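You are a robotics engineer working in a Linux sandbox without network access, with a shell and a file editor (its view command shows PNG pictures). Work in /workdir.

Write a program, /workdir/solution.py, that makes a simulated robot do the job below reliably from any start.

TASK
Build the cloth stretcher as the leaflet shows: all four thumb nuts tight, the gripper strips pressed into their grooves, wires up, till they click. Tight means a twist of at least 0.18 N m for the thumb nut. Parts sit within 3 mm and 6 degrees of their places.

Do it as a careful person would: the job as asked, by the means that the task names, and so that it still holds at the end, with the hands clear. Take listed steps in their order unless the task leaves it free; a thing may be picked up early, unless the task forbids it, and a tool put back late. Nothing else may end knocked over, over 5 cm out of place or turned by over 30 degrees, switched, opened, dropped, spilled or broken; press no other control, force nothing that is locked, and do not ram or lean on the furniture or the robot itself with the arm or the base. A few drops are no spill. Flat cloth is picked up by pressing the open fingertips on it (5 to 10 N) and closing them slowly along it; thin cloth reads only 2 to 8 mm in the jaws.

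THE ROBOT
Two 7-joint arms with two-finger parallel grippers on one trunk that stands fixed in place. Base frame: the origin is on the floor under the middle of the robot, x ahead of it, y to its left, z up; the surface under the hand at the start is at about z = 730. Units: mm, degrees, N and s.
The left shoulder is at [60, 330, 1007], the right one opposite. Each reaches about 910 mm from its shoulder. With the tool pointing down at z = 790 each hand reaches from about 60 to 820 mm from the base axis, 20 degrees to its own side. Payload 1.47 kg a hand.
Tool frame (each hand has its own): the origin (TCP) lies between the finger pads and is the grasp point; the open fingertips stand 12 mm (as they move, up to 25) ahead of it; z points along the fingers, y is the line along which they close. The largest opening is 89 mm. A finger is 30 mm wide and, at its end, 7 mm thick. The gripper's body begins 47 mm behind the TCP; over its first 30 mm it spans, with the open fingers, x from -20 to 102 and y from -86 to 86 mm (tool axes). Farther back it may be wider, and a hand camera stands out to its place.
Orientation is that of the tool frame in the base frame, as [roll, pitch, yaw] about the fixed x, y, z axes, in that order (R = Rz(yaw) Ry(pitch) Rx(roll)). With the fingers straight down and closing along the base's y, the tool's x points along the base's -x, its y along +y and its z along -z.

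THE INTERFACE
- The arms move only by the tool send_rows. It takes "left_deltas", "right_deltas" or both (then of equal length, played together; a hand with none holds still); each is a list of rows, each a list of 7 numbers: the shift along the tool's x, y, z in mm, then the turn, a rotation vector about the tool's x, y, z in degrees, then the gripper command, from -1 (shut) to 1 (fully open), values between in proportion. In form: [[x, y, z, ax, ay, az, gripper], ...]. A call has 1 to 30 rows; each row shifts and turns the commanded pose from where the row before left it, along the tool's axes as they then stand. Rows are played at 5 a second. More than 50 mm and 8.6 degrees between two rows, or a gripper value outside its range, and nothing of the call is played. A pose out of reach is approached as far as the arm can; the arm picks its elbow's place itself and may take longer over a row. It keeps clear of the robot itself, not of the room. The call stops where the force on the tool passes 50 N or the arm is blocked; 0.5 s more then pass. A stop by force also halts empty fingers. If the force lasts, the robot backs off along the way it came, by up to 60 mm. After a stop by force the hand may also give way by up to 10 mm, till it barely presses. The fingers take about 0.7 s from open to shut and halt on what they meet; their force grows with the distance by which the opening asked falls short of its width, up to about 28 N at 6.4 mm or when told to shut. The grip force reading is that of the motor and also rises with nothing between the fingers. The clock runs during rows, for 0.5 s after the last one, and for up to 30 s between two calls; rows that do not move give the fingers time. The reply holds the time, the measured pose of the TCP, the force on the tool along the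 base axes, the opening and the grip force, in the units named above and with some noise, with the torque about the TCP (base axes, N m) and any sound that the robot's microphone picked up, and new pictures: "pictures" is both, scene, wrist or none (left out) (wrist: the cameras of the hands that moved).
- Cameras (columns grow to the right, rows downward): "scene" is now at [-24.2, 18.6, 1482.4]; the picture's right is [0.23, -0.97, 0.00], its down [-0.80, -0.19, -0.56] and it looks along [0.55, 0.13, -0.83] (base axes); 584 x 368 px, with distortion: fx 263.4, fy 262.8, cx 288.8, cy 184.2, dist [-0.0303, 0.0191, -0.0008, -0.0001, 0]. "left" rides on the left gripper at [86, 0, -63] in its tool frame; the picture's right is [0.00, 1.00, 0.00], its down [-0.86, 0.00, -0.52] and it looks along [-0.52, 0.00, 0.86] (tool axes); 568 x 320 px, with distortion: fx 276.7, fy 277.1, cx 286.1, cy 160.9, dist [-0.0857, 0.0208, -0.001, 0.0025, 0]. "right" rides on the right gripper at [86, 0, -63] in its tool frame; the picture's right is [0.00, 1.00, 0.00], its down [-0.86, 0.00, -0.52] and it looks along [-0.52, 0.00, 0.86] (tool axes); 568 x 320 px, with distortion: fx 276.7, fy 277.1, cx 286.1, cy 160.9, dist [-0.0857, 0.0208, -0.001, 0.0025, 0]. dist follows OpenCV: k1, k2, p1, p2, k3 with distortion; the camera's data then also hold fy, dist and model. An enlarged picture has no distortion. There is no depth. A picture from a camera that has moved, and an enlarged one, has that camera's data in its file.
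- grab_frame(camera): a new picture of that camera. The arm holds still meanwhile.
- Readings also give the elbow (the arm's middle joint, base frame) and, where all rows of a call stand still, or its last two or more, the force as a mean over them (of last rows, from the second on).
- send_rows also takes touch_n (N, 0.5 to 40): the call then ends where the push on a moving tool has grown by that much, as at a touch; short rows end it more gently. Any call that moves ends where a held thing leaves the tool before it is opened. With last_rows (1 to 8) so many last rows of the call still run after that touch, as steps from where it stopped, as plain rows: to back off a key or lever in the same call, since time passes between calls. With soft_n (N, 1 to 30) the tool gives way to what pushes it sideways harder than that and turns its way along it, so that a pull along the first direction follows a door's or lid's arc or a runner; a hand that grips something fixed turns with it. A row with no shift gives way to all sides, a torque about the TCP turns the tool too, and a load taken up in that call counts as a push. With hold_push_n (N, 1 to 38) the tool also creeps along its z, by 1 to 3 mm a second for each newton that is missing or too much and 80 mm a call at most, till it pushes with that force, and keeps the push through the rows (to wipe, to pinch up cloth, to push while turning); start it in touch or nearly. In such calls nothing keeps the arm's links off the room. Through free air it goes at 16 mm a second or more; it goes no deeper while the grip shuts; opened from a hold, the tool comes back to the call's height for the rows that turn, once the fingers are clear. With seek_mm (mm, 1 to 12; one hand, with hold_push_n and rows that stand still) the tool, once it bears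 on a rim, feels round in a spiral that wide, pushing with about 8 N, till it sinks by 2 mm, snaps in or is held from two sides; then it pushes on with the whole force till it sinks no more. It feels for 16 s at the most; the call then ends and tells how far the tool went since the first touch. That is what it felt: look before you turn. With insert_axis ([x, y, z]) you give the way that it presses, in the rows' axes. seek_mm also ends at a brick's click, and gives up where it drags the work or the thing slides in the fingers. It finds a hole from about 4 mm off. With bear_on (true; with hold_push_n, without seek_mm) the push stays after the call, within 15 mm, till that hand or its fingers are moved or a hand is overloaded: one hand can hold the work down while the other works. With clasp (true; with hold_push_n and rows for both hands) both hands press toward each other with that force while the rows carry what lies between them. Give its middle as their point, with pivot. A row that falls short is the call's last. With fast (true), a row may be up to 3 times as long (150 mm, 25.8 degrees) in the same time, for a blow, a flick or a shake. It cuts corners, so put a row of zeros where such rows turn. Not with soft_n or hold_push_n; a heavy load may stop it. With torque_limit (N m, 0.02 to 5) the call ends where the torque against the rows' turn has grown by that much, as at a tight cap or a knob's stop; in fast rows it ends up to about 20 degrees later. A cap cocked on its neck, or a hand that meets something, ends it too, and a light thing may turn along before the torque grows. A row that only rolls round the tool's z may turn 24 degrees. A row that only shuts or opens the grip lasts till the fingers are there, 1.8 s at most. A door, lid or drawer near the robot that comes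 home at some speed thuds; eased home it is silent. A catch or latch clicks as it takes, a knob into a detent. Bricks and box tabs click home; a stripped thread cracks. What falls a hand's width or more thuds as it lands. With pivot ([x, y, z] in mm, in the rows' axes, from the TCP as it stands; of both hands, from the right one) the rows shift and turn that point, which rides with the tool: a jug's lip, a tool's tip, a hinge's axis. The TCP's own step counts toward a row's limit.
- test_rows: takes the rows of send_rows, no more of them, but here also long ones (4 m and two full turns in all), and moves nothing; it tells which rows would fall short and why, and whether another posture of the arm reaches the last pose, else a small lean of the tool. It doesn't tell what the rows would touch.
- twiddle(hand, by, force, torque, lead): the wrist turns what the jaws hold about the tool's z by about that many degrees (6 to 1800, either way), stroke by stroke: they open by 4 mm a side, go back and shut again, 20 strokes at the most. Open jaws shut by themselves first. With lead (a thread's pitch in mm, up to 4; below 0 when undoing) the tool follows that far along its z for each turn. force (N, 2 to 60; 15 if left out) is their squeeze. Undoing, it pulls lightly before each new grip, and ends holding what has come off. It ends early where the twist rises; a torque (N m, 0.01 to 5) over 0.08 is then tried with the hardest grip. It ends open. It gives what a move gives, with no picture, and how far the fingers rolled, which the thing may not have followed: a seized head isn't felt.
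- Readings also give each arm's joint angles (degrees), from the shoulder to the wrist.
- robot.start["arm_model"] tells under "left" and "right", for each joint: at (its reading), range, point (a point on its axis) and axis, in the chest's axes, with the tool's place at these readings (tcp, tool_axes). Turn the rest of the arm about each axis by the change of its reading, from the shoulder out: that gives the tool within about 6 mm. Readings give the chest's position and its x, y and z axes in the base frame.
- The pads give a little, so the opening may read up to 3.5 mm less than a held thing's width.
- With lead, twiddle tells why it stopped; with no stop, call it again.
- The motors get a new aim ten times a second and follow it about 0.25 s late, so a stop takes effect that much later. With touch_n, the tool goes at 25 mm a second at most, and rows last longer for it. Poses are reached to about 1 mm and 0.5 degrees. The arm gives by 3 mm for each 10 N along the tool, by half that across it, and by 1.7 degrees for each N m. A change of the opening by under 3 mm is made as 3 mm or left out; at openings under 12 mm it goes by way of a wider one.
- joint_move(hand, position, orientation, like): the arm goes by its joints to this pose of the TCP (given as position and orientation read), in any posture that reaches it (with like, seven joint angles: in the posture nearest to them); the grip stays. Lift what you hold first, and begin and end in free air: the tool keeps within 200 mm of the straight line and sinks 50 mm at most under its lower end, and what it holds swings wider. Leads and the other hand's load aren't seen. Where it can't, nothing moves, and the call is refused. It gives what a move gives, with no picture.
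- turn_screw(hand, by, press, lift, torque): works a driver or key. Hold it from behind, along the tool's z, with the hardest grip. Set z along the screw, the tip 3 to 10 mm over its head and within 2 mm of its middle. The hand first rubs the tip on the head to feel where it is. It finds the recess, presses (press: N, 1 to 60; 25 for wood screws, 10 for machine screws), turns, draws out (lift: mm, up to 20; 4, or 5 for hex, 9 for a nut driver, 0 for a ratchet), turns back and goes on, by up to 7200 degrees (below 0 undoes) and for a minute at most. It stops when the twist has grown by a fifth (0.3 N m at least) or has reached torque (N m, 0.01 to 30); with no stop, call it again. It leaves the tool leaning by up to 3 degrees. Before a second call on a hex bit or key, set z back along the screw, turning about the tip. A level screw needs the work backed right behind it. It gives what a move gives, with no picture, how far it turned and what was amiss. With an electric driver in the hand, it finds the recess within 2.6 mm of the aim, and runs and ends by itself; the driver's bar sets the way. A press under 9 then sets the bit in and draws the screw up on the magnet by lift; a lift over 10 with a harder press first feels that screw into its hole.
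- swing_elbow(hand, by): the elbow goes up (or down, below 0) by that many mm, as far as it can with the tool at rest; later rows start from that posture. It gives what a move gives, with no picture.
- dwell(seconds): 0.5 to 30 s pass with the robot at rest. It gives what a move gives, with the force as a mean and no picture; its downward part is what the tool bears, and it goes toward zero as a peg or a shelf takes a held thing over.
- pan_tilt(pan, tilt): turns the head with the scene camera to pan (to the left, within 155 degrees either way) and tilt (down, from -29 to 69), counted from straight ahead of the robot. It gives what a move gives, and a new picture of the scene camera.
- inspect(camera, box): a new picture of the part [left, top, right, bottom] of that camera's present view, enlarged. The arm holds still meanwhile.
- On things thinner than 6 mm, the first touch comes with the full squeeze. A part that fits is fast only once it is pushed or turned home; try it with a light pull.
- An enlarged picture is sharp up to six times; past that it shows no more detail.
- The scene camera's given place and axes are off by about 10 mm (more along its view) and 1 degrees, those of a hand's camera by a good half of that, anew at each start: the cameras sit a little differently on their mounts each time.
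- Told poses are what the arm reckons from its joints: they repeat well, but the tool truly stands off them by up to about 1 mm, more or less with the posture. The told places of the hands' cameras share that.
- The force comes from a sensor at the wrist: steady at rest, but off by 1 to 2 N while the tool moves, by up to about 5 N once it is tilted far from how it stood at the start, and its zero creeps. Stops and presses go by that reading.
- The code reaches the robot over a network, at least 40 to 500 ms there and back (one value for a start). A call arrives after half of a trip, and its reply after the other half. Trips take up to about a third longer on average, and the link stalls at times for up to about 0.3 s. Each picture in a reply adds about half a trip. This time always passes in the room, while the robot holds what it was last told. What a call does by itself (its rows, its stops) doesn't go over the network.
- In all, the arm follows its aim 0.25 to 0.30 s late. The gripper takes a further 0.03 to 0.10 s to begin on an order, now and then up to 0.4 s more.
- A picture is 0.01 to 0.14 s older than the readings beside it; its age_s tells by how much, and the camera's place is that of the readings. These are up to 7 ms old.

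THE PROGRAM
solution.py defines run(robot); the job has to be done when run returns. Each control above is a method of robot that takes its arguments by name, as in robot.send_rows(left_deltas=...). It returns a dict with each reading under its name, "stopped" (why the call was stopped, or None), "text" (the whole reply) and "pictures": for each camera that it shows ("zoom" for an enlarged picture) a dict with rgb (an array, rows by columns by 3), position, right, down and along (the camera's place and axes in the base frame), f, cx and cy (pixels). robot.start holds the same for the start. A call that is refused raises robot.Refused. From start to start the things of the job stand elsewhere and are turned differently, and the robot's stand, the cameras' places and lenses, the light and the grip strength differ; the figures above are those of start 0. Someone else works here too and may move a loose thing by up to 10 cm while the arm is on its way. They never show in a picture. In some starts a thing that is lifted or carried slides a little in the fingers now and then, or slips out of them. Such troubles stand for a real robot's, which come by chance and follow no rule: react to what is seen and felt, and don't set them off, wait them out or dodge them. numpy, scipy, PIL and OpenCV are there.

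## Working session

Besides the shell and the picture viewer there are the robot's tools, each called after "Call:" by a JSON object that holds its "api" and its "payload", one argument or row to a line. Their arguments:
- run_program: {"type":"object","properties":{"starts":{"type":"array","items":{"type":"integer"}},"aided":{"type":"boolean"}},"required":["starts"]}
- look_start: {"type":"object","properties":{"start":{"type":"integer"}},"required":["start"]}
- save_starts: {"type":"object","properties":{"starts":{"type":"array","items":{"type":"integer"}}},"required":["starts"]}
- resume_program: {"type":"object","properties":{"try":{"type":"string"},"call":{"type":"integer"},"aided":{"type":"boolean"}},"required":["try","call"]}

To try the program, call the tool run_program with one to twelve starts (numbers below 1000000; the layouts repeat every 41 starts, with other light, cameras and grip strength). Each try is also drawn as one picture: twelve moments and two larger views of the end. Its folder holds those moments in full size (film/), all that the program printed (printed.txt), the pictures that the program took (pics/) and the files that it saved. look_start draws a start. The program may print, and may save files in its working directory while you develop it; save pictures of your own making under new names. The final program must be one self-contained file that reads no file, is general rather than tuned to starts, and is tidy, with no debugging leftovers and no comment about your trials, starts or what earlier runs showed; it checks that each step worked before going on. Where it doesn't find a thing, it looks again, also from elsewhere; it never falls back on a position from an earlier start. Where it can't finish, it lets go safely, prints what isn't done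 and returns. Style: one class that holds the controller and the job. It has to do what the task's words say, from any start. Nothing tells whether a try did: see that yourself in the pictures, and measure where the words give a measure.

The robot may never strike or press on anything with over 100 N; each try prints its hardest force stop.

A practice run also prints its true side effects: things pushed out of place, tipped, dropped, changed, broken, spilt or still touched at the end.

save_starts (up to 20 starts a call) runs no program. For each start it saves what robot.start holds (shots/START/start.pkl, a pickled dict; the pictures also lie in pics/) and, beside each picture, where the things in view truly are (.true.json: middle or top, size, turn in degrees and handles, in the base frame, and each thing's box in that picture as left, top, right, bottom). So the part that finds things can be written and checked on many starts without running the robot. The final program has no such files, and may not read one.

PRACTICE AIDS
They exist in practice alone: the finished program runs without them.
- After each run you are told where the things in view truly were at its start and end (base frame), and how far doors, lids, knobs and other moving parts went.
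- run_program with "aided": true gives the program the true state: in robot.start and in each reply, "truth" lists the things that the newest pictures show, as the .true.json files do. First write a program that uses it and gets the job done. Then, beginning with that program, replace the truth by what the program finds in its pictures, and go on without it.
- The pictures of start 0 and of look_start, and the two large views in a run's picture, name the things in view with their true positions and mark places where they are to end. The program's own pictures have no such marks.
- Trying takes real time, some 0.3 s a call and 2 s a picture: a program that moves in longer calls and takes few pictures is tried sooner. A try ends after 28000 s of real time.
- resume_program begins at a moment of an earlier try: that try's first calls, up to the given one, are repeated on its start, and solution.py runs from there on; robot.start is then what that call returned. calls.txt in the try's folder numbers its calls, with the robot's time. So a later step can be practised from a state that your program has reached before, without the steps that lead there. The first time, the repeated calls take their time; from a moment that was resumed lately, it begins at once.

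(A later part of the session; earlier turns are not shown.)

```bash
cd /workdir && cat src/50_build.py src/60_fasten.py src/70_run.py
```

```text
    # ------------------------------------------------------------ making room

    def studs_in_reach(self, pose, limit):
        """Whether a hand that points straight down reaches each stud of a base in this pose."""
        return all(min(norm(self.wrist(hand, pose @ place @ shift(z=50) @ FINGERS_DOWN)) for hand in HANDS) < limit for place in PLACES['nut'])

    def working_pose(self):
        """Where the base has to stand for all studs to be in reach: as near as can be to where it is."""
        fixtures = placed(*[(f.pose, f.boxes) for f in self.fixtures])
        if not self.studs_in_reach(self.base.pose, 636):
            for step in sorted(itertools.product(range(-110, 1, 5), range(-60, 61, 5)), key=norm):
                pose = shift(*step) @ self.base.pose
                if self.studs_in_reach(pose, 628) and gap(placed((pose @ shift(z=9), FINISHED)), fixtures) > 7:
                    return pose
        return self.base.pose

    def building_site(self, kind):
        """The room that the stretcher takes up by the time this kind of part is due, on its way to the working pose too."""
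        if kind in ('cheek', 'brace'):
            return [(self.base.pose @ place, SHAPES['cheek'].bulk) for place in PLACES['cheek']]
        goal = self.working_pose()
        return [(blend(self.base.pose, goal, share), FINISHED) for share in (0, .5, 1)]

    def hemmed_in(self, part, pose, site):
        """Whether a part in this pose is in the stretcher's way, or would be hard to take from beside it."""
        room = gap(placed((pose, part.shape.bulk)), placed(*site), 90)
        if not 8 < room < 90:
            return room <= 8
        enough = max(3, min((plan.cost for plan in itertools.islice(self.pick_plans(part, pose), 12)), default=np.inf) + .5)
        return enough < np.inf and not any(plan.cost < enough for plan in self.pick_plans(part, pose, site))

    def make_room(self):
        """Moves the parts that would be hemmed in, while they are still easy to take."""
        for part in self.loose():
            site = self.building_site(part.kind)
            if part.kind != 'cheek' and self.hemmed_in(part, part.pose, site):
                part = part if part.sure else self.examine(part)
                if self.hemmed_in(part, part.pose, site):
                    self.move_aside(part, lambda pose: not self.hemmed_in(part, pose, site))

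    def slide_base(self, goal):
        """Slides the stretcher over the mat by its brace."""
        brace = next(part for part in self.built() if part.kind == 'brace')
        obstacles, width, options = self.obstacles([brace]), brace.shape.size[1], []
        for hand, yaw, spot in itertools.product(HANDS, (0, 180), (0, -25, 25)):
            grasp = brace.place @ turn(z=yaw) @ shift(spot, 0, 20) @ FINGERS_DOWN @ shift(z=-fingertip(width))
            cost = self.effort(hand, self.base.pose @ grasp, width + 14, obstacles, 75) + self.strain(hand, shift(z=75) @ goal @ grasp)
            options.append((cost + abs(spot) / 25, len(options), hand, grasp))
        cost, _, hand, grasp = min(options)
        if cost == np.inf:
            raise Trouble('no hand reaches the brace to slide the stretcher')
        self.hover(hand, shift(z=75) @ self.base.pose @ grasp, width + 14, brace)
        self.close_on(hand, self.base.pose @ grasp, width, 'brace')
        before = self.tool(hand)
        self.line(hand, shift(*(goal - self.base.pose)[:2, 3]) @ self.aim[hand], (4, 2), touch_n=20)
        self.base.pose = shift(*(self.tool(hand) - before)[:2, 3]) @ self.base.pose
        self.set_jaws(hand, width + 14)
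        self.back_off(hand, shift(z=75) @ self.aim[hand])
        self.sight(hand, brace, brace.place)

    def hover(self, hand, pose, opening, part):
        """Takes an empty hand to a pose over a part of the stretcher and sights that part."""
        self.park(OTHER[hand])
        self.grip[hand] = 2 * opening / OPEN - 1
        self.travel(hand, pose)
        return self.sight(hand, part, part.place)

    # ------------------------------------------------------------ building

    def fetch(self, kind):
        """Takes up a part of this kind in a grasp that suits one of its places; returns the hand."""
        if not self.loose(kind):
            self.survey()
        if not self.loose(kind):
            self.sweep(kind)
        if not self.loose(kind):
            self.mirages.clear()
            raise Trouble(f'no loose {kind} is in sight')
        part = min(self.loose(kind), key=lambda part: (
            self.noted(self.setbacks, kind, part.pose) + norm(part.pose[:2, 3] - (300, 0)) / 400 - part.score))

        def handy(pose):
            plan = self.direct_plan(part, pose) if kind != 'nut' or pose[2, 2] > .995 else None
            return plan is not None and plan.cost < 3.5

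        for moves_left in range(4, -1, -1):
            part = self.examine(part)
            self.setbacks.append((kind, part.pose[:3, 3]))
            if handy(part.pose) or not moves_left or not self.move_aside(part, handy):
                break
        plan = self.direct_plan(part, part.pose)
        if not plan:
            raise Trouble(f'there is no way to take the {kind} to its place')
        self.take(part, plan)
        return plan.hand

    def watch(self, hand, part, place):
        """Brings the free hand to where its camera sees this place from the side."""
        watcher, goal = OTHER[hand], self.base.pose @ place
        marks = apply(goal, [(x * part.shape.size[0] / 2, 0, HOLDS[part.kind].depth + 4) for x in (-1.05, -.8, .8, 1.05)])
        target, solids = marks.mean(0), self.obstacles(extra=self.arm(hand)[:2])
        aims = []
        for bearing, tilt, further in itertools.product(range(45, 136, 15), (62, 52, 42), (1, 1.3)):
            aim = (turn(z=SIDE[watcher] * bearing) @ turn(y=tilt))[:3, 2] * further
            lengthwise = 0 if part.kind == 'nut' else (unit(aim[:2]) @ goal[:2, 0]) ** 2
            aims.append((aim, .7 * lengthwise + (62 - tilt) / 25 + further + 4 * hidden(marks, target + 310 * aim, solids).mean()))
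        stand = self.viewpoint(watcher, target, 310, aims=aims, beside=self.whole_arm(hand, room=20))
        if stand.cost < np.inf:
            self.grip[watcher] = 1.
            self.travel(watcher, stand.pose, optional=True)

    def side_views(self, camera, part, place):
        """Enlarged views of a part and its place, end by end."""
        half, station = part.shape.size[0] / 2, Record(pose=np.eye(4), kind='error')
        spans = [(-half, half)] if half < 100 or camera == 'scene' else [(-half, 0), (0, half)]
        poses = self.pose_of(part), self.base.pose @ place
        marks = [[apply(pose, (x, 0, z)) for pose in poses for x in span for z in (0, part.shape.size[2])] for span in spans]
        return [view for points in marks if (view := self.zoom_on(camera, points, 22, station))]

    def find_tilt(self, views, cheek):
        """Sets a cheek to the tilt in its slot that fits the views best."""
        options = []
        for tilt in (0, 2, -2, 4, -4):
            cheek.pose = cheek.place @ turn(x=tilt)
            share = self.fit(views, [cheek], [(cheek, (.4, .4, .3, 1, .05, .15))], (1.6, 1, .7))[0].share
            options.append((share - .01 * abs(tilt), tilt, cheek.pose))
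            if share > .85:
                break
        cheek.pose = max(options)[2]

    def sight(self, hand, part, place):
        """Finds the part, the base and the parts that take it, from all three cameras at once."""
        views = [self.snap(hand), *self.side_views(OTHER[hand], part, place), *self.side_views('scene', part, place)]
        for view in views[1:]:
            view.tools[hand] = views[0].tools[hand]
        seats = [other for other in self.built() if other.kind in HOLDS[part.kind].seats and other.carrier]
        frames = [(self.base, (1.5, 1.5, .7, .1, .1, .4)), *self.stations(views[::-1], (1, 1, 1, .15, .15, .15))]
        for other in self.built():
            if other.fast and other.kind != 'nut' and not any(other is seat for seat in seats):
                other.pose = other.place
        self.locate_base(views, frames, without=part)
        for seat in seats:
            if seat.kind == 'cheek':
                self.find_tilt(views, seat)
        frames += [(seat, (.4, .4, .1, .5 if seat.kind == 'cheek' else .05, .05, .15)) for seat in seats]
        parts = [part] + [other for other in self.built() if other is not part]
        loose = (3, .4, 2, .4, 2, .4) if part.carrier == hand else (1, 1, 1, 1, 1, 1)
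        result = self.fit(views, parts, [(part, loose), *frames], (2.5, 1.6, 1, .7, .5))[0]
        if result.share < .75:
            self.search(views, part, np.eye(3), 2 * np.array(loose))
            result = self.fit(views, parts, [(part, loose), *frames], (2.5, 1.6, 1, .7, .5))[0]
        return result

    def ends(self, part, place):
        """Where the two ends of a part's underside are, from their places and in the frame of the place."""
        ends = np.array([(s * min(100, part.shape.size[0] / 2), 0, 0) for s in (-1, 1)])
        return apply(inverse(self.base.pose @ place) @ self.pose_of(part), ends) - ends

    def rims(self, kind, place):
        """How far the two rims that take a part's ends truly lie from their places, in the frame of the place."""
        seats = [part for part in self.built() if part.kind in HOLDS[kind].seats and part.carrier]
        offsets = np.zeros((2, 3))
        for k, s in enumerate((-1, 1) if seats else ()):
            rim = s * min(100, SHAPES[kind].size[0] / 2), 0, HOLDS[kind].rim
            seat = min(seats, key=lambda seat: abs(apply(inverse(seat.place) @ place, rim)[1]))
            offsets[k] = apply(inverse(place) @ seat.pose @ inverse(seat.place) @ place, rim) - rim
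        return offsets

    def way_in(self, part, place, scatter=None):
        """Tool poses that take the held part into its place: the end far from the fingers first, each end aimed at its own rim.

        The aim is set off by scatter (along, and across at each end); without it, the way goes on from where the part is.
        """
        hold, half = HOLDS[part.kind], min(100, part.shape.size[0] / 2)
        first = int(part.grasp.tool[0, 3] < 0)
        drops = np.radians(hold.slope) * half * np.array([-1, 1]) * (2 * first - 1)
        rims, ends = self.rims(part.kind, place), self.ends(part, place)
        top = min(hold.depth + 6, (ends[:, 2] + drops * ramp(ends[:, 2].mean(), hold.level - 3, hold.level)).max())
        marks = top, hold.rim + .5, hold.rim - .8, hold.rim - 5, hold.rim - 8, hold.level, hold.level - 3, -2.5
        heights = np.array(sorted((z for z in marks if -2.5 <= z <= top), reverse=True))
        settled = np.clip(rims[:, 0].mean(), -.5, .5)
        along = np.interp(heights - hold.rim, (-8, -5, -.8, .5), (settled, rims[1 - first, 0], rims[1 - first, 0], rims[first, 0]))
        along += ends[:, 0].mean() - along[0] if scatter is None else scatter[0]
        across = ends[:, 1] if scatter is None else rims[:, 1] + scatter[1:]
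        yaw = np.degrees(np.diff(across)[0] / 2 / half) * (part.kind != 'nut')
        slopes = np.degrees(drops[1] / half) * ramp(heights, hold.level - 3, hold.level)
        return [self.base.pose @ place @ shift(x, across.mean(), z) @ turn(0, slope, yaw) @ inverse(part.pose)
                for x, z, slope in zip(along, heights, slopes)]

    def insert(self, hand, place):
        """Lowers the held part into its place. On a rim it feels round for the way in; failing that, it lifts and aims anew."""
        part, hold, chance = self.held[hand], HOLDS[self.held[hand].kind], np.random.default_rng(0)
        before, move = np.inf, None
        for attempt in range(24):
            if self.sight(hand, part, place).share < .45:
                raise Trouble(f'the {part.kind} does not show well in the fingers')
            ends = self.ends(part, place)
            heights = ends[:, 2]
            if heights.min() < hold.depth + 2 and abs(ends - self.rims(part.kind, place))[:, :2].max() > 3.5:
                self.line(hand, shift(z=hold.depth + 10 - heights.min()) @ self.aim[hand], (4, 2))
                move = None
                continue
            if heights.max() < hold.home:
                return
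            if move and (move == 'aim' or before - heights.mean() > 1.5):
                move = 'push'
            else:
                move = 'feel' if move == 'push' and heights.min() > hold.home - 1 else 'aim'
            before = heights.mean()
            if move == 'feel':
                self.send(hand, self.still(hand, 5), hold_push_n=8, seek_mm=3, insert_axis=(-self.tool(hand)[2, :3]).tolist())
            elif move == 'push':
                self.lower(hand, self.way_in(part, place), 7)
            else:
                self.line(hand, shift(z=3) @ self.aim[hand], (3, 2))
                self.lower(hand, self.way_in(part, place, min(.1 * attempt, .8) * chance.standard_normal(3).clip(-2, 2)), 4)
            self.note('insert', attempt, self.ends(part, place)[:, 2].mean(), self.ends(part, place), self.rims(part.kind, place)[:, :2], self.load(hand), move)
        raise Trouble(f'the {part.kind} does not go into its place')

    def lower(self, hand, path, force):
        self.line(hand, path[0], (4, 2))
        self.send(hand, self.rows(hand, [self.aim[hand], *path[1:]], (1.6, 1)) + self.still(hand), touch_n=force)

    def add(self, kind):
        """Fetches a part, sets it in its place and checks that it stays there when let go."""
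        hand = self.fetch(kind)
        part = self.held[hand]
        cost, place = self.best_place(hand, kind, part.grasp, self.obstacles())
        if cost == np.inf:
            raise Trouble(f'the {kind} has slid too far in the fingers')
        self.travel(hand, shift(z=HOLDS[kind].depth + 12) @ self.base.pose @ place @ inverse(part.pose))
        if kind != 'nut':
            self.watch(hand, part, place)
        self.insert(hand, place)
        part.place = place
        self.let_go(hand, 'base')
        part.pose = part.pose if kind == 'nut' else place
        self.check_seated(part, self.sight(hand, part, place), HOLDS[kind].home)
        part.fast = kind not in ('nut', 'strip')

    def check_seated(self, part, sighting, height):
        """A part that does not show in its place, at most this high, counts as loose again."""
        ends = self.ends(part, part.place)
        self.note('confirm', sighting, ends)
        if sighting.share < .5 or ends[:, 2].max() > height or abs(ends[:, :2]).max() > 2.5:
            part.pose, part.carrier, part.sure = self.pose_of(part), None, False
            self.mirages.append((part.kind, part.pose[:3, 3]))
            raise Trouble(f'the {part.kind} does not sit in its place')

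    # ------------------------------------------------------------ fastening

    def tighten(self, nut):
        """Turns a nut down its stud till the twist rises, and checks that it bears on the rail."""
        def around(hand, height):
            axis = (self.base.pose @ nut.place @ shift(*self.rims('nut', nut.place).mean(0)[:2], height + 3))[:3, 3]
            return shift(*axis) @ turn(z=heading(axis - self.shoulder[hand]) + 75) @ FINGERS_DOWN @ shift(z=-fingertip(width))

        width, tight = nut.shape.size[1], False
        hand = min(HANDS, key=lambda hand: self.strain(hand, around(hand, 24)) + apart(self.tool(hand), around(hand, 24))[0] / 500)
        for _ in range(7):
            self.check_seated(nut, self.hover(hand, around(hand, 24), width + 12, nut), HOLDS['nut'].home)
            height = self.ends(nut, nut.place)[:, 2].mean()
            if tight and height < 2.5:
                nut.fast = True
                return
            self.reach_in(hand, around(hand, max(height, 0)), 'nut')
            reply = self.call('twiddle', hand=hand, by=1200, force=15, torque=TIGHT, lead=THREAD_PITCH)
            tight = 'rose to the torque' in (reply['stopped'] or '')
            nut.pose = nut.place @ shift(z=max(0, height - THREAD_PITCH * reply.get('fingers rolled', 0) / 360))
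            self.back_off(hand, shift(z=22) @ self.aim[hand])
        raise Trouble('the nut does not get tight')

    def press_pose(self, strip, spot):
        """The best hand, and its pose in the base's frame, to press on a spot along a strip with shut fingers."""
        obstacles, options = self.obstacles([strip]), []
        for hand, yaw, lean in itertools.product(HANDS, range(0, 360, 30), (0, 12, -12, 24, -24)):
            if lean or yaw % 180 == 0:
                pose = strip.place @ shift(spot, 0, 16) @ turn(z=yaw) @ turn(y=lean) @ FINGERS_DOWN @ shift(-13 * np.sign(lean), 0, -fingertip(0))
                cost = self.effort(hand, self.base.pose @ pose, 0, obstacles, 30) + abs(lean) / 12 + abs(wrap(yaw, 180)) / 90
                options.append((cost + apart(self.tool(hand), self.base.pose @ pose)[0] / 1000, len(options), hand, pose))
        if min(options)[0] == np.inf:
            raise Trouble('no hand reaches the strip to press it')
        return min(options)[2:]

    def press(self, strip):
        """Presses a strip down, a little harder at each step, till it clicks."""
        for spot in (0, -30, 30):
            hand, pose = self.press_pose(strip, spot)
            self.check_seated(strip, self.hover(hand, shift(z=30) @ self.base.pose @ pose, 0, strip), HOLDS['strip'].home)
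            self.line(hand, shift(z=6) @ self.base.pose @ pose)
            heard = self.line(hand, shift(z=-5) @ self.base.pose @ pose, (1.6, 2), touch_n=4).get('heard', '')
            while 'snap' not in heard and self.load(hand)[2] < HARDEST_PRESS and (self.tool(hand) - self.base.pose @ pose)[2, 3] > -6:
                step = np.r_[(GIVE * self.load(hand))[:2], -2.5]
                heard = self.line(hand, shift(*step) @ self.aim[hand], (1.3, 2)).get('heard', '')
            self.note('pressed', heard, self.load(hand), (self.tool(hand) - self.base.pose @ pose)[:3, 3])
            self.line(hand, shift(z=35) @ self.aim[hand], (6, 2))
            self.check_seated(strip, self.hover(hand, shift(z=30) @ self.base.pose @ pose, 30, strip), HOLDS['strip'].home)
            if 'snap' in heard:
                strip.fast = True
                return
        raise Trouble('the strip does not click')

    # ------------------------------------------------------------ the job

    def get_ready(self):
        for hand in HANDS:
            self.unwind(hand)
        self.calibrate()

    def next_step(self, kind):
        """Does the next thing that this step of the leaflet needs."""
        unfastened = [part for part in self.built() if part.kind == kind and not part.fast]
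        if unfastened and kind in ('nut', 'strip'):
            (self.tighten if kind == 'nut' else self.press)(unfastened[0])
        elif unfastened:
            part = unfastened[0]
            hand = min(HANDS, key=lambda hand: norm(self.pose_of(part)[:3, 3] - self.shoulder[hand]))
            stand = self.viewpoint(hand, self.pose_of(part)[:3, 3], 300).pose
            self.check_seated(part, self.hover(hand, stand, OPEN, part), HOLDS[kind].home)
            part.fast = True
        else:
            self.make_room()
            if kind not in ('cheek', 'brace') and apart(self.working_pose(), self.base.pose)[0] > 1:
                self.slide_base(self.working_pose())
            self.add(kind)

    def missing(self, kind):
        return len(PLACES[kind]) - sum(part.kind == kind and part.fast for part in self.parts)

    def free_hands(self):
        """Draws both hands back and lays down what they hold."""
        for hand in sorted(HANDS, key=lambda hand: -self.tool(hand)[2, 3]):
            part = self.held[hand]
            if not part:
                self.set_jaws(hand, max(self.width(hand) + 8, 20))
            if self.clearance(hand, self.tool(hand), self.obstacles()) < 10:
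                self.back_off(hand, shift(z=20 + (HOLDS[part.kind].depth if part else 20)) @ self.aim[hand], (5, 3))
        for hand in HANDS:
            if self.held[hand]:
                self.park(OTHER[hand])
                self.set_aside(hand)

    def persist(self, done, step, tries):
        """Repeats a step till done() holds. After a trouble it frees the hands and looks the table over."""
        shaken = False
        while not done():
            try:
                if shaken and self.mat:
                    self.free_hands()
                    self.survey()
                shaken = False
                step()
                self.dead_ends.clear()
            except Trouble as trouble:
                self.note('TROUBLE', trouble)
                shaken, tries = True, tries - 1
                if not tries:
                    raise

    def run(self):
        try:
            self.persist(lambda: self.fixtures, self.get_ready, 3)
            home = self.base.pose
            for kind in PLACES:
                self.persist(lambda: not self.missing(kind), lambda: self.next_step(kind), 12)
            self.persist(lambda: apart(self.base.pose, home)[0] < 40, lambda: self.slide_base(home), 2)
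        except Trouble as trouble:
            print(f'Stopped: {trouble}.')
        for leave in (self.free_hands, *[lambda hand=hand: self.park(hand) for hand in HANDS]):
            try:
                leave()
            except Trouble as trouble:
                print(f'While leaving: {trouble}.')
        undone = [f'{self.missing(kind)} x {kind}' for kind in PLACES if self.missing(kind)]
        print('Not done: ' + ', '.join(undone) + '.' if undone else 'The stretcher is built.')


def run(robot):
    StretcherJob(robot).run()
```

```bash
cd /workdir && sed -n 325,368p src/00_head.py; cat devjob.py ol.py ed.py t17.py t15.py
```

```text
    for middle, axes, half in zip(*solids):
        corners = apply(inverse(camera), middle + (signs * half) @ axes.T)
        if corners[:, 2].min() > 10:
            cv2.fillConvexPoly(mask, cv2.convexHull(project(picture, corners).clip(-5000, 5000).astype(np.int32)), 1)
    return mask


def bar_matches(image, length, width, pitch):
    """The best match of a bar, brighter than its surroundings, at each cell of a map, and its heading."""
    rows, columns = image.shape
    side = int(np.hypot(rows, columns))
    long, wide, band = (2 * int(size / pitch / 2) + 1 for size in (length, width, 7))
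    best, headings = np.full(image.shape, -1, np.float32), np.zeros(image.shape, np.float32)
    for angle in np.linspace(0, 180, 2 if length == width < 50 else 45, endpoint=False):
        warp = cv2.getRotationMatrix2D((columns / 2, rows / 2), angle, 1)
        warp[:, 2] += (side - columns) / 2, (side - rows) / 2
        turned = cv2.warpAffine(image, warp, (side, side))
        inside, flank, cap = (cv2.blur(turned, size) for size in ((long, wide), (long, band), (band, wide)))
        match = inside.copy()
        for beside, size, axis in ((flank, wide, 0), (cap, long, 1)):
            one, other = (np.roll(beside, s * ((size + band) // 2 + int(7 / pitch)), axis) for s in (-1, 1))
            match -= .12 * (one + other) + .22 * np.maximum(one, other)
        match = cv2.warpAffine(match, warp, (columns, rows), flags=cv2.INTER_LINEAR | cv2.WARP_INVERSE_MAP)
        headings[match > best] = angle
        best = np.maximum(best, match)
    return best, headings


def edges_near(view, pixels, normals, reach):
    """Offsets and strengths of the colour edges along each normal, within reach pixels."""
    level = int(np.clip(np.ceil(np.log2(reach / 16)), 0, 4))
    if level not in view.cache:
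        view.cache[level] = cv2.GaussianBlur(view.picture['rgb'].astype(np.float32), (0, 0), .8 * 1.6 ** level)
    step = .6 * 1.7 ** level
    offsets = step * np.arange(-int(reach / step) - 2, int(reach / step) + 3)
    line = pixels[:, None] + offsets[:, None] * normals[:, None]
    aside = (normals[:, ::-1] * (1, -1))[:, None] * 1.2 * 1.5 ** level
    profile = sum(sample(view.cache[level], line + k * aside) for k in (-1, 0, 1)) / 3
    slope = np.linalg.norm(profile[:, 2:] - profile[:, :-2], axis=2)
    before, middle, after = slope[:, :-2], slope[:, 1:-1], slope[:, 2:]
    peak = (middle >= before) & (middle > after)
    fine = .5 * (before - after) / np.minimum(before - 2 * middle + after, -1e-9)
    return offsets[2:-2] + step * np.where(peak, fine, 0), peak * middle / (np.linalg.norm(profile[:, 2:-2], axis=2) + 70), step

"""Development wrapper: logs, overlays and checkpoints."""
import glob,sys,os,time,pickle,re,traceback
sys.path.insert(0,'/workdir')
import core
from core import *
np.set_printoptions(precision=2,suppress=True,linewidth=190)
def p6(M): return np.r_[M[:3,3],rotation_of(M)]
def fmt(x):
    if isinstance(x,(float,np.floating)): return '%.2f'%x
    if isinstance(x,np.ndarray) and x.shape==(4,4): return str(p6(x))
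    if isinstance(x,Record): return '{'+' '.join(f'{k}={fmt(v)}' for k,v in vars(x).items() if k in('share','count','kind','hand','cost','opening','pose','tint','grasp','tool'))+'}'
    if isinstance(x,(list,tuple)): return '('+' '.join(fmt(v) for v in x)+')'
    return re.sub(r'\s+',' ',str(x))
class Dev(StretcherJob):
    def __init__(s,robot):
        super().__init__(robot);s.n=0;s.t0=time.time();s.pics=0
    def note(s,*a):
        with open('log.txt','a') as f: f.write(f"{s.n} t{s.reading['time_s']:.0f} "+' '.join(fmt(x) for x in a)+'\n')
    def call(s,c,**a):
        s.n+=1;r=super().call(c,**a)
        t=r.get('text','')
        extra=[l for l in t.split('\n') if not re.match(r'(time_s|left_|right_|chest|head pan|picture|left joints|right joints|$)',l)]
        if c not in('grab_frame','inspect','pan_tilt') and (extra or r.get('stopped')):
            s.note('  >',c,{k:v for k,v in a.items() if 'deltas' not in k and k!='orientation'},' | '.join(extra)[:400])
        return r
    def overlay(s,tag,views,parts):
        os.makedirs('ov',exist_ok=True)
        for k,v in enumerate(views):
            im=np.ascontiguousarray(v.picture['rgb'][...,::-1])
            for p in parts:
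                P,_,cam=s.visible(v,p,s.bystanders(parts))
                for u in project(v.picture,apply(inverse(cam),P)): cv2.circle(im,tuple(int(a) for a in u*16),14,(0,0,255) if p.carrier in HANDS else(0,255,0),-1,cv2.LINE_AA,4)
            cv2.putText(im,f'{s.n} {tag}',(3,14),0,.5,(0,255,255),1);cv2.imwrite(f'ov/{s.n:04d}_{tag}_{k}.jpg',im,[cv2.IMWRITE_JPEG_QUALITY,92])
    def keep(s,tag,views):
        os.makedirs('st',exist_ok=True)
        V=[Record(**{k:({} if k=='cache' else x) for k,x in vars(v).items()}) for v in views]
        st={k:v for k,v in vars(s).items() if k not in('robot','lastviews')};st['reading']={k:v for k,v in s.reading.items() if k not in('pictures','truth')}
        pickle.dump((st,V,s.robot.start if tag=='stock' else None),open(f'st/{s.n:04d}_{tag}.pkl','wb'))
    def restore(s,f):
        st=pickle.load(open(f,'rb'))[0];st['reading'].update({k:v for k,v in s.robot.start.items() if k!='pictures'});vars(s).update(st)
        s.robot.start['pictures']=pickle.load(open(sorted(glob.glob('/workdir/runs/*_start%s/st/*stock.pkl'%re.search(r'_start(\d+)',f)[1]))[0],'rb'))[2]['pictures']
        for x in s.fixtures:
            if x.boxes.shape==LEAFLET.shape and np.allclose(x.boxes,LEAFLET): x.boxes=LEAFLET
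    def take_stock(s,wide,views):
        s.keep('stock',[wide]+views);t=time.process_time();super().take_stock(wide,views)
        s.note('stock',time.process_time()-t,*[f"{p.kind[:2]}{np.round(apply(p.pose,p.shape.middle)[:2]).astype(int)}{p.score:.2f}" for p in s.loose()],len(s.fixtures));s.overlay('stock',views,s.loose())
    def identify(s,views,kind,spot):
        s.spot=spot,kind;p=super().identify(views,kind,spot);s.note('identify',p,p.fit,'tilt',angle_between(p.pose[:3,2],UP));s.overlay('id',views,[p])
        s.keep('id',views)
        return p
    def take(s,part,plan):
        s.note('take',part.kind,plan);super().take(part,plan);s.note('taken w',s.width(plan.hand))
    def feel(s,hand,view):
        p=s.held[hand];b=p.pose;s.keep('feel',[view]);super().feel(hand,view);s.note('feel',s.fit([view],[p],[],(.5,))[0],'moved',np.r_[(p.pose-b)[:3,3],rotation_of(p.pose@inverse(b))]);s.overlay('feel',[view],[p])
    def locate_base(s,views,frames,without=None):
        b=s.base.pose;s.keep('base',views);s.lastviews=views
        try: super().locate_base(views,frames,without)
        except Trouble:
            s.overlay('basefail',views,s.built());raise
    def sight(s,hand,part,place):
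        b,p=s.base.pose,part.pose;r=super().sight(hand,part,place);V=s.lastviews;del s.lastviews
        s.note('sight',r,'part',np.r_[(part.pose-p)[:3,3],rotation_of(part.pose@inverse(p))],'base',p6(inverse(b)@s.base.pose)[[0,1,5]],'ends',s.ends(part,place),'tilt',*[rotation_of(c.pose@inverse(c.place))[0] for c in s.built() if c.kind=='cheek'],'sh',*[f'{r.share:.2f}' for r in s.fit(V,s.built(),[],(.7,))])
        s.overlay('sight',V,s.built()+[p for p in s.held.values() if p]);return r
    def follow(s,hand,rows,stopped,in_air):
        t=s.aim[hand]
        for r in rows: t=t@shift(*r[:3])@turn(*r[3:6])
        if not stopped:
            with open('res.txt','a') as f: f.write(' '.join('%.2f'%x for x in np.r_[s.n,bool(in_air),(s.tool(hand)-t)[:3,3],rotation_of(s.tool(hand)@inverse(t)),s.load(hand)])+'\n')
        super().follow(hand,rows,stopped,in_air)
    def travel(s,hand,goal,optional=False):
        try: super().travel(hand,goal,optional)
        except Trouble:
            s.failed=hand,goal;s.keep('travel',[]);raise
        with open('joints.txt','a') as f: f.write(f"{s.n} {hand} {np.array(s.reading[hand+'_joint angles'])} {s.reading[hand+'_elbow'][2]} {s.polar(hand,goal)} {norm(s.elbow(hand,None)-s.elbow(hand,s.tool(hand))):.0f} {np.array(s.wrist_bend(hand,goal))}\n")
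    def unwind(s,hand):
        s.note('UNWIND',hand,s.reading[hand+'_joint angles']);super().unwind(hand)
    def watch(s,hand,part,place):
        super().watch(hand,part,place);s.note('watch',s.polar(OTHER[hand],s.tool(OTHER[hand])))
    def put_down(s,hand,pose):
        s.note('put_down',hand,pose);super().put_down(hand,pose)
    def tighten(s,p):
        s.keep('tighten',[]);s.note('TIGHTEN');super().tighten(p)
    def press(s,p):
        s.keep('press',[]);s.note('PRESS');super().press(p)
    def slide_base(s,g):
        s.keep('slide',[]);s.note('SLIDE',(g-s.base.pose)[:2,3]);super().slide_base(g);s.note('slid',s.base.pose)
    def make_room(s):
        s.keep('room',[]);t=time.process_time();super().make_room();s.note('room cpu',time.process_time()-t)
    def move_aside(s,p,good):
        s.keep('aside',[]);s.note('ASIDE',p.kind);r=super().move_aside(p,good);s.note('aside',r);return r
    def way_down(s,*a):
        t=time.process_time();r=super().way_down(*a);s.note('way_down cpu',time.process_time()-t);return r
    def roll_over(s,p,good):
        s.note('ROLL');return super().roll_over(p,good)
    def add(s,kind):
        s.keep('add',[]);s.note('ADD',kind,'cpu',time.process_time(),'real',time.time()-s.t0);super().add(kind)
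"""offline helpers for st/*.pkl"""
import sys,glob,pickle
sys.path.insert(0,'/workdir')
from devjob import *
class R: Refused=Exception
def load(f):
    d=f.rsplit('/st/',1)[0]
    st,V,_=pickle.load(open(f,'rb'))
    fs=sorted(glob.glob(d+'/st/*stock.pkl'))
    r=R();r.start=pickle.load(open(fs[0],'rb'))[2] if fs else pickle.load(open('/workdir/shots/0/start.pkl','rb'))
    j=StretcherJob(r);vars(j).update(st);j.note=lambda*a:print(*[fmt(x) for x in a])
    for p in j.parts+[j.mat]: p.shape=SHAPES[p.kind]
    for x in j.fixtures:
        if x.boxes.shape==LEAFLET.shape and np.allclose(x.boxes,LEAFLET): x.boxes=LEAFLET
    for v in V:
        if not hasattr(v,'limbs'): v.limbs=[]
    return j,V
def crop(j,v,parts,point,half=14,size=420):
    cam=j.camera_of(v);c=project(v.picture,apply(inverse(cam),point[None]))[0]
    sc=v.picture['f']/apply(inverse(cam),point)[2];k=size/(2*half*sc)
    M=np.array([[k,0,size/2-k*c[0]],[0,k,size/2-k*c[1]]])
    im=cv2.warpAffine(np.ascontiguousarray(v.picture['rgb'][...,::-1]),M,(size,size),flags=cv2.INTER_CUBIC)
    im=(255*(im/255.)**.7).astype(np.uint8)
    for p in parts:
        P,_,cam=j.visible(v,p,j.bystanders(parts))
        for u in project(v.picture,apply(inverse(cam),P)):
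            u=M@np.r_[u,1];cv2.circle(im,tuple(int(a) for a in u*16),24,(0,0,255) if p.carrier in HANDS else(0,255,0),-1,cv2.LINE_AA,4)
    return im
def sheet(ims,cols,out):
    while len(ims)%cols: ims.append(0*ims[0])
    cv2.imwrite(out,np.vstack([np.hstack(ims[i:i+cols]) for i in range(0,len(ims),cols)]))
def settool(j,h,T):
    j.reading[h+'_position']=T[:3,3].tolist();j.reading[h+'_orientation']=Rotation.from_matrix(T[:3,:3]).as_euler('xyz',degrees=True).tolist()
def sub(f,a,b,n=1):
    s=open(f).read();assert a in s,(f,a);open(f,'w').write(s.replace(a,b,n))
def cut(f,a,b,new):
    s=open(f).read();i=s.index(a);j=s.index(b,i) if b else len(s);open(f,'w').write(s[:i]+new+s[j:])
H,C,S,F,P,B,N,R=['/workdir/src/'+x+'.py' for x in ('00_head','10_class','20_see','30_find','40_pick','50_build','60_fasten','70_run')]
from t15 import *
rows=[]
for s in S:
    for j,v,t in views(s):
        p=v.picture;cam=j.camera_of(v);C=j.colours(v)
        log=np.log(cv2.GaussianBlur(p['rgb'].astype(np.float32),(0,0),.9)+3)-j.white[v.camera]
        arms=silhouette(p,cam,placed(*[x for h in HANDS for x in (j.whole_arm(h,room=25) if h!=v.camera else [(j.tool(h),gripper_boxes(89)[:8]+[[-5],[5]])])]))
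        for x in t['things']:
            k=KIND.get(x['name'],'shirt' if 'shirt' in x['name'] else None)
            if not k or 'box' not in x or x.get('tilt',0)>10 and k!='nut': continue
            x.setdefault('size',[250,250,2]);x.setdefault('yaw',0)
            sz=np.array(x['size']) if k=='shirt' else SHAPES[k].size
            P=shift(*x['centre'])@turn(z=x['yaw']);full=np.array(x['size'])/2
            cs=project(p,apply(inverse(cam)@P,np.array(list(itertools.product((-1,1),repeat=3)))*full))
            if not within(p,cs).all() and k!='shirt': continue
            b=np.array(x['box'],float);off=(b[:2]+b[2:])/2-(cs.min(0)+cs.max(0))/2 if k!='shirt' else 0
            top=sz[2]-full[2] if k!='shirt' else 0
            g=np.array([(a*sz[0]*(.4 if k not in('nut','shirt') else .15),b*sz[1]*(.15 if k!='base' else .3),top-(3 if k in('nut','strip') else 0)) for a in np.linspace(-1,1,15) for b in(-1,0,1)])
            px=(project(p,apply(inverse(cam)@P,g))+off)[None]
            ok=(sample(arms,px)[0]==0)&within(p,px[0])
            if ok.mean()<.9: continue
            L=sample(log.astype(np.float32),px)[0][ok]
            rows.append((s,v.camera,k,L,{c:float(sample(np.float32(m),px)[0][ok].clip(0,1).mean()) for c,m in C.items()}))
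pickle.dump(rows,open('/tmp/col.pkl','wb'))
for k in list(SHAPES)[:-1]+['shirt']:
    own=SHAPES[k].colour if k!='shirt' else 'pale'
    R_=[r for r in rows if r[2]==k];v=np.array([r[4][own] for r in R_])
    if not len(v): continue
    print(k,len(v),np.percentile(v,[0,2,5,10,50,90,100]),[(r[0],r[1][0],round(r[4][own],2)) for r in sorted(R_,key=lambda r:r[4][own])[:7]])
# scatter plot
im=np.full((900,1500,3),255,np.uint8);col={'base':(0,200,200),'brace':(0,200,0),'cross rail':(0,140,255),'side rail':(0,0,200),'cheek':(160,0,160),'strip':(200,100,0),'nut':(0,0,0),'shirt':(200,200,0)}
for s,c,k,L,_ in rows:
    m=np.median(L,0);w=m[0]-m[2];r=m[0]-m[1]
    cv2.circle(im,(int(200+w*500),int(800-r*1100)),2,col[k],-1);cv2.circle(im,(int(1000+w*350),int(880-(m[1]-2.5)*270)),2,col[k],-1)
for w in np.arange(-.2,1.3,.2): cv2.putText(im,'%.1f'%w,(int(190+w*500),890),0,.4,0);cv2.line(im,(int(200+w*500),0),(int(200+w*500),880),(220,220,220))
for r in np.arange(0,.8,.1): cv2.putText(im,'%.1f'%r,(5,int(803-r*1100)),0,.4,0);cv2.line(im,(30,int(800-r*1100)),(850,int(800-r*1100)),(220,220,220))
for i,k in enumerate(col): cv2.putText(im,k,(50,20+18*i),0,.6,col[k],2)
cv2.imwrite('/tmp/a.png',im)
from ol import *
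import json,os
KIND={'side cheek':'cheek','brace':'brace','cross rail':'cross rail','side rail':'side rail','stretcher base':'base','gripper strip':'strip','thumb nut':'nut'}
def views(s):
    r=R();r.start=pickle.load(open(f'shots/{s}/start.pkl','rb'));j=StretcherJob(r)
    for c in('scene','left','right'):
        p=r.start['pictures'][c]
        v=Record(picture=p,camera=c,stand=told_camera(p),tools={h:j.tool(h) for h in HANDS},limbs=[],cache={},widths={h:89 for h in HANDS},station=Record(pose=np.eye(4),kind='error'))
        j.told_mount[c]=np.eye(4)
        yield j,v,json.load(open(f'shots/{s}/pics/000_{c}.true.json'))
S=sorted(int(d) for d in os.listdir('shots'))
if __name__=='__main__':
    ims=[]
    for s in S:
        j,v,t=next(views(s));im=v.picture['rgb'][...,::-1].copy()
        im=cv2.resize(im[20:260],None,fx=.4,fy=.4,interpolation=cv2.INTER_AREA);cv2.putText(im,str(s),(2,12),0,.4,(0,255,255));ims.append(im)
    sheet(ims,8,'/tmp/a.png')
```

```bash
cd /workdir && time python3 t17.py; cat t14.py; ls runs | tail -22; df -h /workdir | tail -1
```

```text
base 92 [0.21 0.73 1.   1.   1.   1.   1.  ] [(4103, 's', 0.21), (89, 'r', 0.58), (56, 'l', 0.76), (4107, 's', 0.98), (4107, 'l', 0.99), (89, 'l', 1.0), (45, 'l', 1.0)]
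cheek 194 [0.09 0.19 0.31 0.57 0.96 1.   1.  ] [(4103, 's', 0.09), (13, 's', 0.11), (13, 's', 0.11), (44, 's', 0.19), (4103, 's', 0.19), (44, 's', 0.2), (5, 's', 0.21)]
brace 104 [0.   0.   0.   0.17 0.95 1.   1.  ] [(16, 'l', 0.0), (17, 'l', 0.0), (56, 'l', 0.0), (89, 'l', 0.0), (95, 'l', 0.0), (4103, 's', 0.0), (4105, 'l', 0.0)]
cross rail 59 [0.34 0.44 0.82 0.91 0.99 1.   1.  ] [(4103, 's', 0.34), (56, 'l', 0.4), (53, 'l', 0.65), (4108, 'l', 0.84), (53, 'l', 0.85), (90, 'l', 0.89), (55, 'l', 0.92)]
side rail 191 [0.7  0.91 0.97 0.99 1.   1.   1.  ] [(96, 'l', 0.7), (4103, 's', 0.77), (4118, 'l', 0.82), (18, 'l', 0.88), (4103, 's', 0.91), (4106, 's', 0.95), (59, 'l', 0.95)]
nut 493 [0.04 0.41 0.61 0.78 1.   1.   1.  ] [(4103, 's', 0.04), (4, 'l', 0.07), (4103, 's', 0.18), (4112, 's', 0.19), (4109, 's', 0.2), (44, 's', 0.21), (10, 'r', 0.31)]
strip 454 [0.   0.06 0.13 0.83 1.   1.   1.  ] [(8, 'l', 0.0), (10, 'l', 0.0), (51, 'l', 0.0), (90, 'l', 0.0), (92, 'l', 0.0), (4110, 'l', 0.0), (82, 'l', 0.04)]
shirt 9 [0.   0.   0.   0.   0.   0.18 0.32] [(12, 'r', 0.0), (54, 's', 0.0), (54, 'r', 0.0), (4112, 'r', 0.0), (98, 'r', 0.0), (16, 'r', 0.02), (16, 's', 0.1)]
from ol import *
import json
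from PIL import Image
def pic(f):
    d=json.load(open(f+'.json'));d['rgb']=np.array(Image.open(f+'.png').convert('RGB'));return d
r=R();r.start=pickle.load(open('shots/17/start.pkl','rb'));j=StretcherJob(r)
p=pic('runs/028_start17/pics/010_scene')
v=Record(picture=p,camera='scene',stand=told_camera(p),tools={h:j.rest_pose(h) for h in HANDS},limbs=[],cache={},widths={h:89 for h in HANDS},station=Record(pose=np.eye(4),kind='error'))
c=j.colours(v);print(j.white,[(s.pose[:2,3],s.match) for s in j.sightings([v],'base',(550,0),(450,750),2)])
im=p['rgb'];print(im[130:140,270:280].mean((0,1)),im[150:160,400:410].mean((0,1)))
sheet([im[...,::-1].copy()]+[np.dstack([np.uint8(255*c[k].clip(0,1))]*3) for k in('pale','brown','blue')],2,'/tmp/a.png')
024_start7
024_start8
025_start2
026_start12
027_start0
027_start1
027_start11
027_start12
027_start5
027_start7
027_start8
027_start9
028_start10
028_start13
028_start14
028_start15
028_start16
028_start17
028_start18
028_start19
028_start3
028_start6
/dev/vda        252G   14G   68G  18% /
real	0m9.654s
user	0m9.341s
sys	0m0.298s
```

View /tmp/a.png

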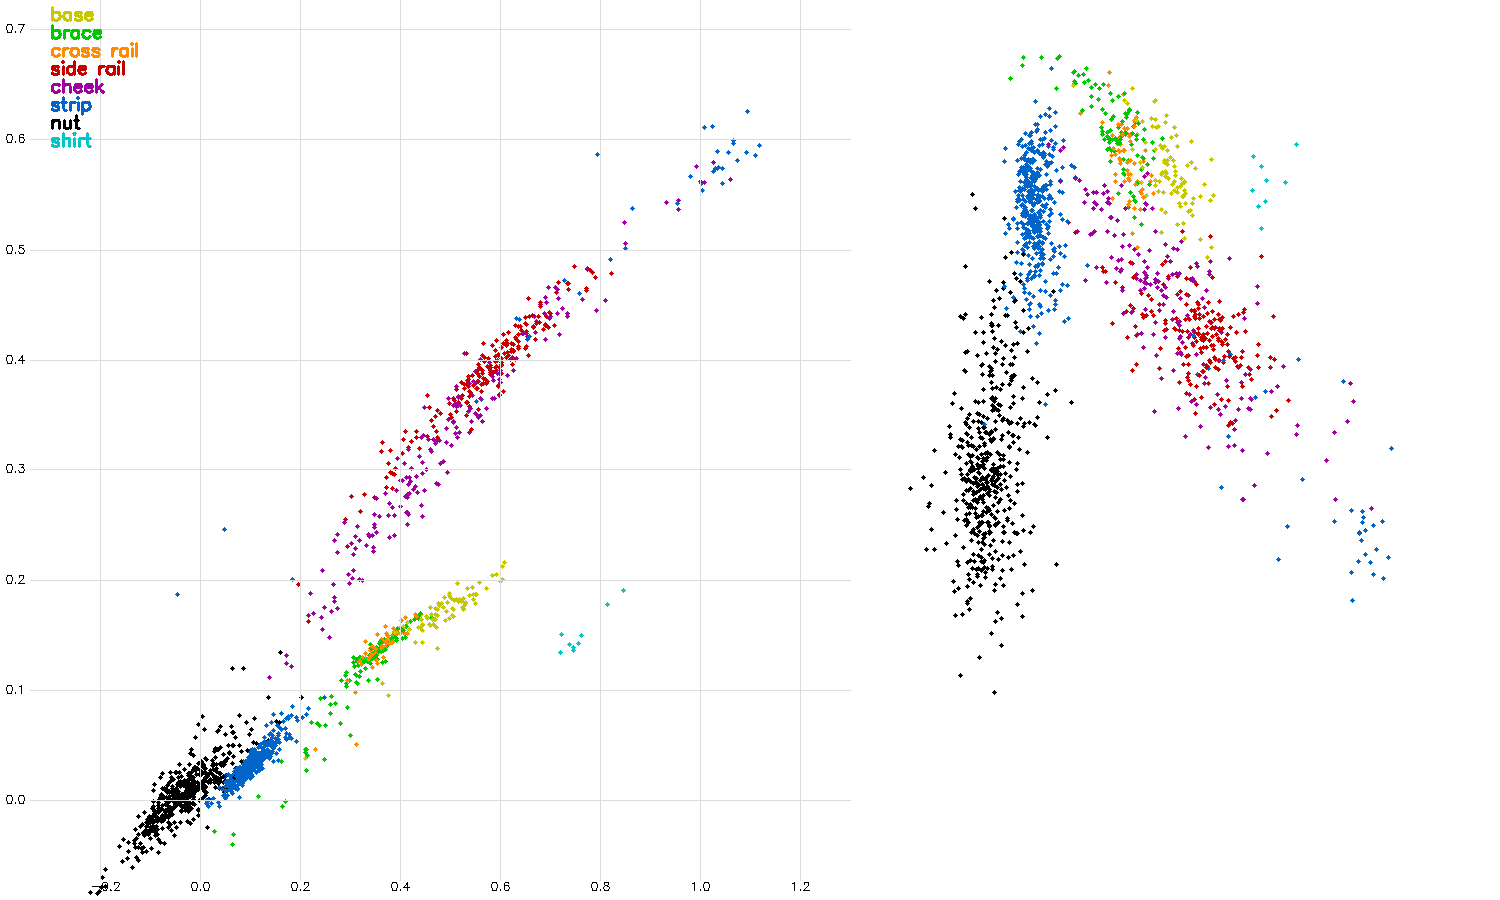

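```bash
cd /workdir && grep -H "TROUBLE" runs/02[3-8]_*/log.txt | grep slipped | cut -c1-120; cat truth.py; cat ctx.sh; ls runs/028_start19; ls t*.py exp*.py
```

```text
runs/024_start3/log.txt:414 t439 TROUBLE the cross rail slipped out of the fingers
runs/027_start11/log.txt:311 t467 TROUBLE the nut slipped out of the fingers
runs/027_start7/log.txt:273 t389 TROUBLE the side rail slipped out of the fingers
runs/028_start15/log.txt:59 t99 TROUBLE the brace slipped out of the fingers
runs/028_start16/log.txt:542 t846 TROUBLE the nut slipped out of the fingers
runs/028_start18/log.txt:392 t654 TROUBLE the nut slipped out of the fingers
runs/028_start19/log.txt:58 t100 TROUBLE the brace slipped out of the fingers
runs/028_start19/log.txt:876 t1694 TROUBLE the strip slipped out of the fingers
runs/028_start3/log.txt:301 t412 TROUBLE the cross rail slipped out of the fingers
runs/028_start6/log.txt:429 t515 TROUBLE the nut slipped out of the fingers
import json
def truth(s):
    th={}
    for c in ['scene','left','right']:
        for t in json.load(open(f'/workdir/shots/{s}/pics/000_{c}.true.json'))['things']:
            th[(t['name'],tuple(t['centre']))]=t
    return list(th.values())
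#!/bin/bash
# ctx.sh RUN_startS from to
awk -v a=$2 -v b=$3 '$1>=a && $1<=b' runs/$1/log.txt | sed 's/the commanded pose now lies.*//; s/stopped in row/row/; s/the force on the tool changed by as much as was asked/TOUCH/' | cut -c1-${4:-260}
echo -- joints; awk -v a=$2 -v b=$3 '$1>=a && $1<=b' runs/$1/joints.txt | sed 's/  */ /g' | cut -c1-170
calls.txt
film
film.png
joints.txt
log.txt
ov
pics
printed.txt
res.txt
solution.py
st
exp1.py
exp2.py
t1.py
t10.py
t11.py
t12.py
t13.py
t14.py
t15.py
t16.py
t17.py
t2.py
t3.py
t4.py
t5.py
t6.py
t7.py
t8.py
t9.py
truth.py
```

```bash
cd /workdir && ./ctx.sh 028_start13 55 92 230; cat sol_main.py exp1.py
```

```text
56 t82 feel {share=1.00 count=35} moved [-0. 0.27 0.04 0.16 -0. 0.19]
56 t82 taken w 16.10
56 t82 put_down left [651.9  322.93 738.73   0.     0.    -0.28]
58 t83 feel {share=1.00 count=35} moved [-0. 0.05 0.01 0.03 -0. 0.07]
60 t86  > send_rows {'touch_n': 3} row 6 (left hand): TOUCH; 
62 t89 aside True
63 t93 UNWIND left (-25.80 -32.00 -23.50 134.90 -12.50 75.40 11.90)
70 t102 identify {kind=strip pose=[485.18  92.78 738.21  -0.     0.   113.76] tint=0.96} {share=0.90 count=179} tilt 0.00
70 t102 ASIDE strip
70 t102 way_down cpu 0.42
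70 t102 take strip {hand=left grasp={tool=[ 20.     0.    31.89   0.   180.     0.  ] cost=0.20} opening=30.00 cost=0.22}
79 t118 feel {share=0.74 count=53} moved [-0.11 0.01 -0.15 0. -0.04 -0. ]
79 t118 taken w 15.60
79 t118 put_down left [501.07 -59.1  738.72   0.    -0.    89.69]
80 t121  > send_rows {'fast': True} stops so far: 1, the hardest at 50 N | row 12 (left hand): the force on the tool passed its limit at 50 N (the readings are from after the stop); the commanded pose is now the measured one
80 t121 TROUBLE the left hand met something on its way
81 t122  > send_rows {} stops so far: 1, the hardest at 50 N
81 t122 way_down cpu 0.28
81 t122 put_down left [501.07 -59.1  738.72   0.    -0.    89.69]
82 t123  > send_rows {'fast': True} stops so far: 1, the hardest at 50 N
83 t124  > send_rows {'fast': True} stops so far: 1, the hardest at 50 N
83 t124 UNWIND left (9.60 37.40 35.70 101.60 -29.20 48.70 -31.30)
84 t126  > send_rows {} stops so far: 1, the hardest at 50 N
85 t129  > joint_move {'hand': 'left', 'position': [249.38022399584523, 600.2201746153673, 1020.6457430218195], 'like': [-55, -15, 0, 125, 0, 70, 0]} stops so far: 1, the hardest at 50 N
86 t130  > send_rows {} stops so far: 1, the hardest at 50 N
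87 t136  > send_rows {'fast': True} stops so far: 2, the hardest at 50 N | row 27 (left hand): the force on the tool passed its limit at 50 N (the readings are from after the stop); the commanded pose is now the measured one
87 t136 TROUBLE the left hand met something on its way
88 t137  > send_rows {} stops so far: 2, the hardest at 50 N
88 t137 way_down cpu 0.31
88 t137 way_down cpu 0.29
88 t137 TROUBLE there is no room to lay the strip down
89 t139  > send_rows {} stops so far: 2, the hardest at 50 N
89 t139 way_down cpu 0.28
89 t139 way_down cpu 0.28
89 t139 TROUBLE there is no room to lay the strip down
90 t140  > send_rows {} stops so far: 2, the hardest at 50 N
90 t140 way_down cpu 0.32
90 t140 way_down cpu 0.32
90 t140 TROUBLE there is no room to lay the strip down
91 t141  > send_rows {} stops so far: 2, the hardest at 50 N
91 t141 way_down cpu 0.31
91 t141 way_down cpu 0.32
91 t141 TROUBLE there is no room to lay the strip down
92 t143  > send_rows {} stops so far: 2, the hardest at 50 N
92 t143 way_down cpu 0.33
92 t143 way_down cpu 0.26
92 t143 TROUBLE there is no room to lay the strip down
-- joints
57 left [ 4.2 34.8 -4.2 97.6 3.1 47.6 -1.5] 1218.1 [591.71 -0.64 798.42 -0.16 -0. 0.55] 10 [ 0.74 -0. ]
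63 left [-25.8 -32. -23.5 134.9 -12.5 75.4 11.9] 1281.2 [ 330. 55. 1020.65 0. 0. -0. ] 75 [ 0.96 -0. ]
67 right [ -5.8 9. 52.7 127.6 -43.2 22. 52. ] 1291.2 [559.8 46.07 927.84 -8.52 -29.45 -16.24] 41 [ 0.26 -0.18]
69 right [ 25.5 58.3 42.4 44.8 -31.9 90.5 24.3] 1128.0 [669.1 43.04 916.1 2.39 5.14 -13.53] 45 [1. 0.04]
71 right [-71.1 -30.1 13.2 135.1 6.7 74.2 -6.6] 1286.1 [ 330. -55. 1020.65 0. 0. 0. ] 40 [ 0.96 -0. ]
73 left [ -7.8 15.4 36. 126.6 -13.6 41.8 -28.9] 1278.0 [470.94 -27.69 825.1 -0. -0. -38.55] 44 [ 0.65 -0. ]
import sys
sys.path.insert(0,'/workdir')
from devjob import *
def run(robot):
    j=Dev(robot)
    try:
        j.run();j.keep('end',[]);j.note('END','cpu',time.process_time(),'real',time.time()-j.t0)
    except Exception as e:
        j.note(traceback.format_exc());print('FAIL',e)
import sys
sys.path.insert(0,'/workdir')
from devjob import *
def find(robot,files):
    for f in files:
        st=pickle.load(open(f,'rb'))[0]
        if abs(st['reading']['time_s']-robot.start['time_s'])<3 and norm(np.array(st['reading']['left_position'])-robot.start['left_position'])<2: return f
def run(robot):
    j=Dev(robot)
    j.restore(find(robot,['/workdir/runs/024_start2/st/0096_base.pkl','/workdir/runs/024_start8/st/0465_base.pkl']))
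    hand=[h for h in HANDS if j.held[h]][0];part=j.held[hand]
    place=j.best_place(hand,part.kind,part.grasp,j.obstacles())[1];hold=HOLDS[part.kind]
    try:
        for a,b in [((0,0),(0,0)),((0,1.3),(0,1.3)),((1.5,0),(1.5,0)),((-1.2,-1.2),(-1.2,-1.2)),((0,1),(0,-1)),((0,-1.5),(0,.5)),((2,2),(2,2))]:
            if part.kind=='nut': b=a
            j.sight(hand,part,place)
            path=j.way_in(part,place,np.array([a,b],float))
            j.line(hand,path[0],(4,2))
            j.send(hand,j.rows(hand,[j.aim[hand],*path[1:]],(1.6,1))+j.still(hand),touch_n=3.5)
            j.note('TRY',a,b,j.ends(part,place),j.load(hand))
            for k in range(2):
                if j.ends(part,place)[:,2].max()<hold.home: break
                t=j.reading['time_s']
                r=j.send(hand,j.still(hand,5),hold_push_n=9,seek_mm=3,insert_axis=(-j.tool(hand)[2,:3]).tolist())
                j.note('SEEK',j.reading['time_s']-t,j.ends(part,place),j.load(hand))
            j.sight(hand,part,place)
            j.line(hand,shift(z=hold.depth+6-j.ends(part,place)[:,2].min())@j.aim[hand],(4,2))
    except Exception as e:
        j.note(traceback.format_exc());print('FAIL',e)
```

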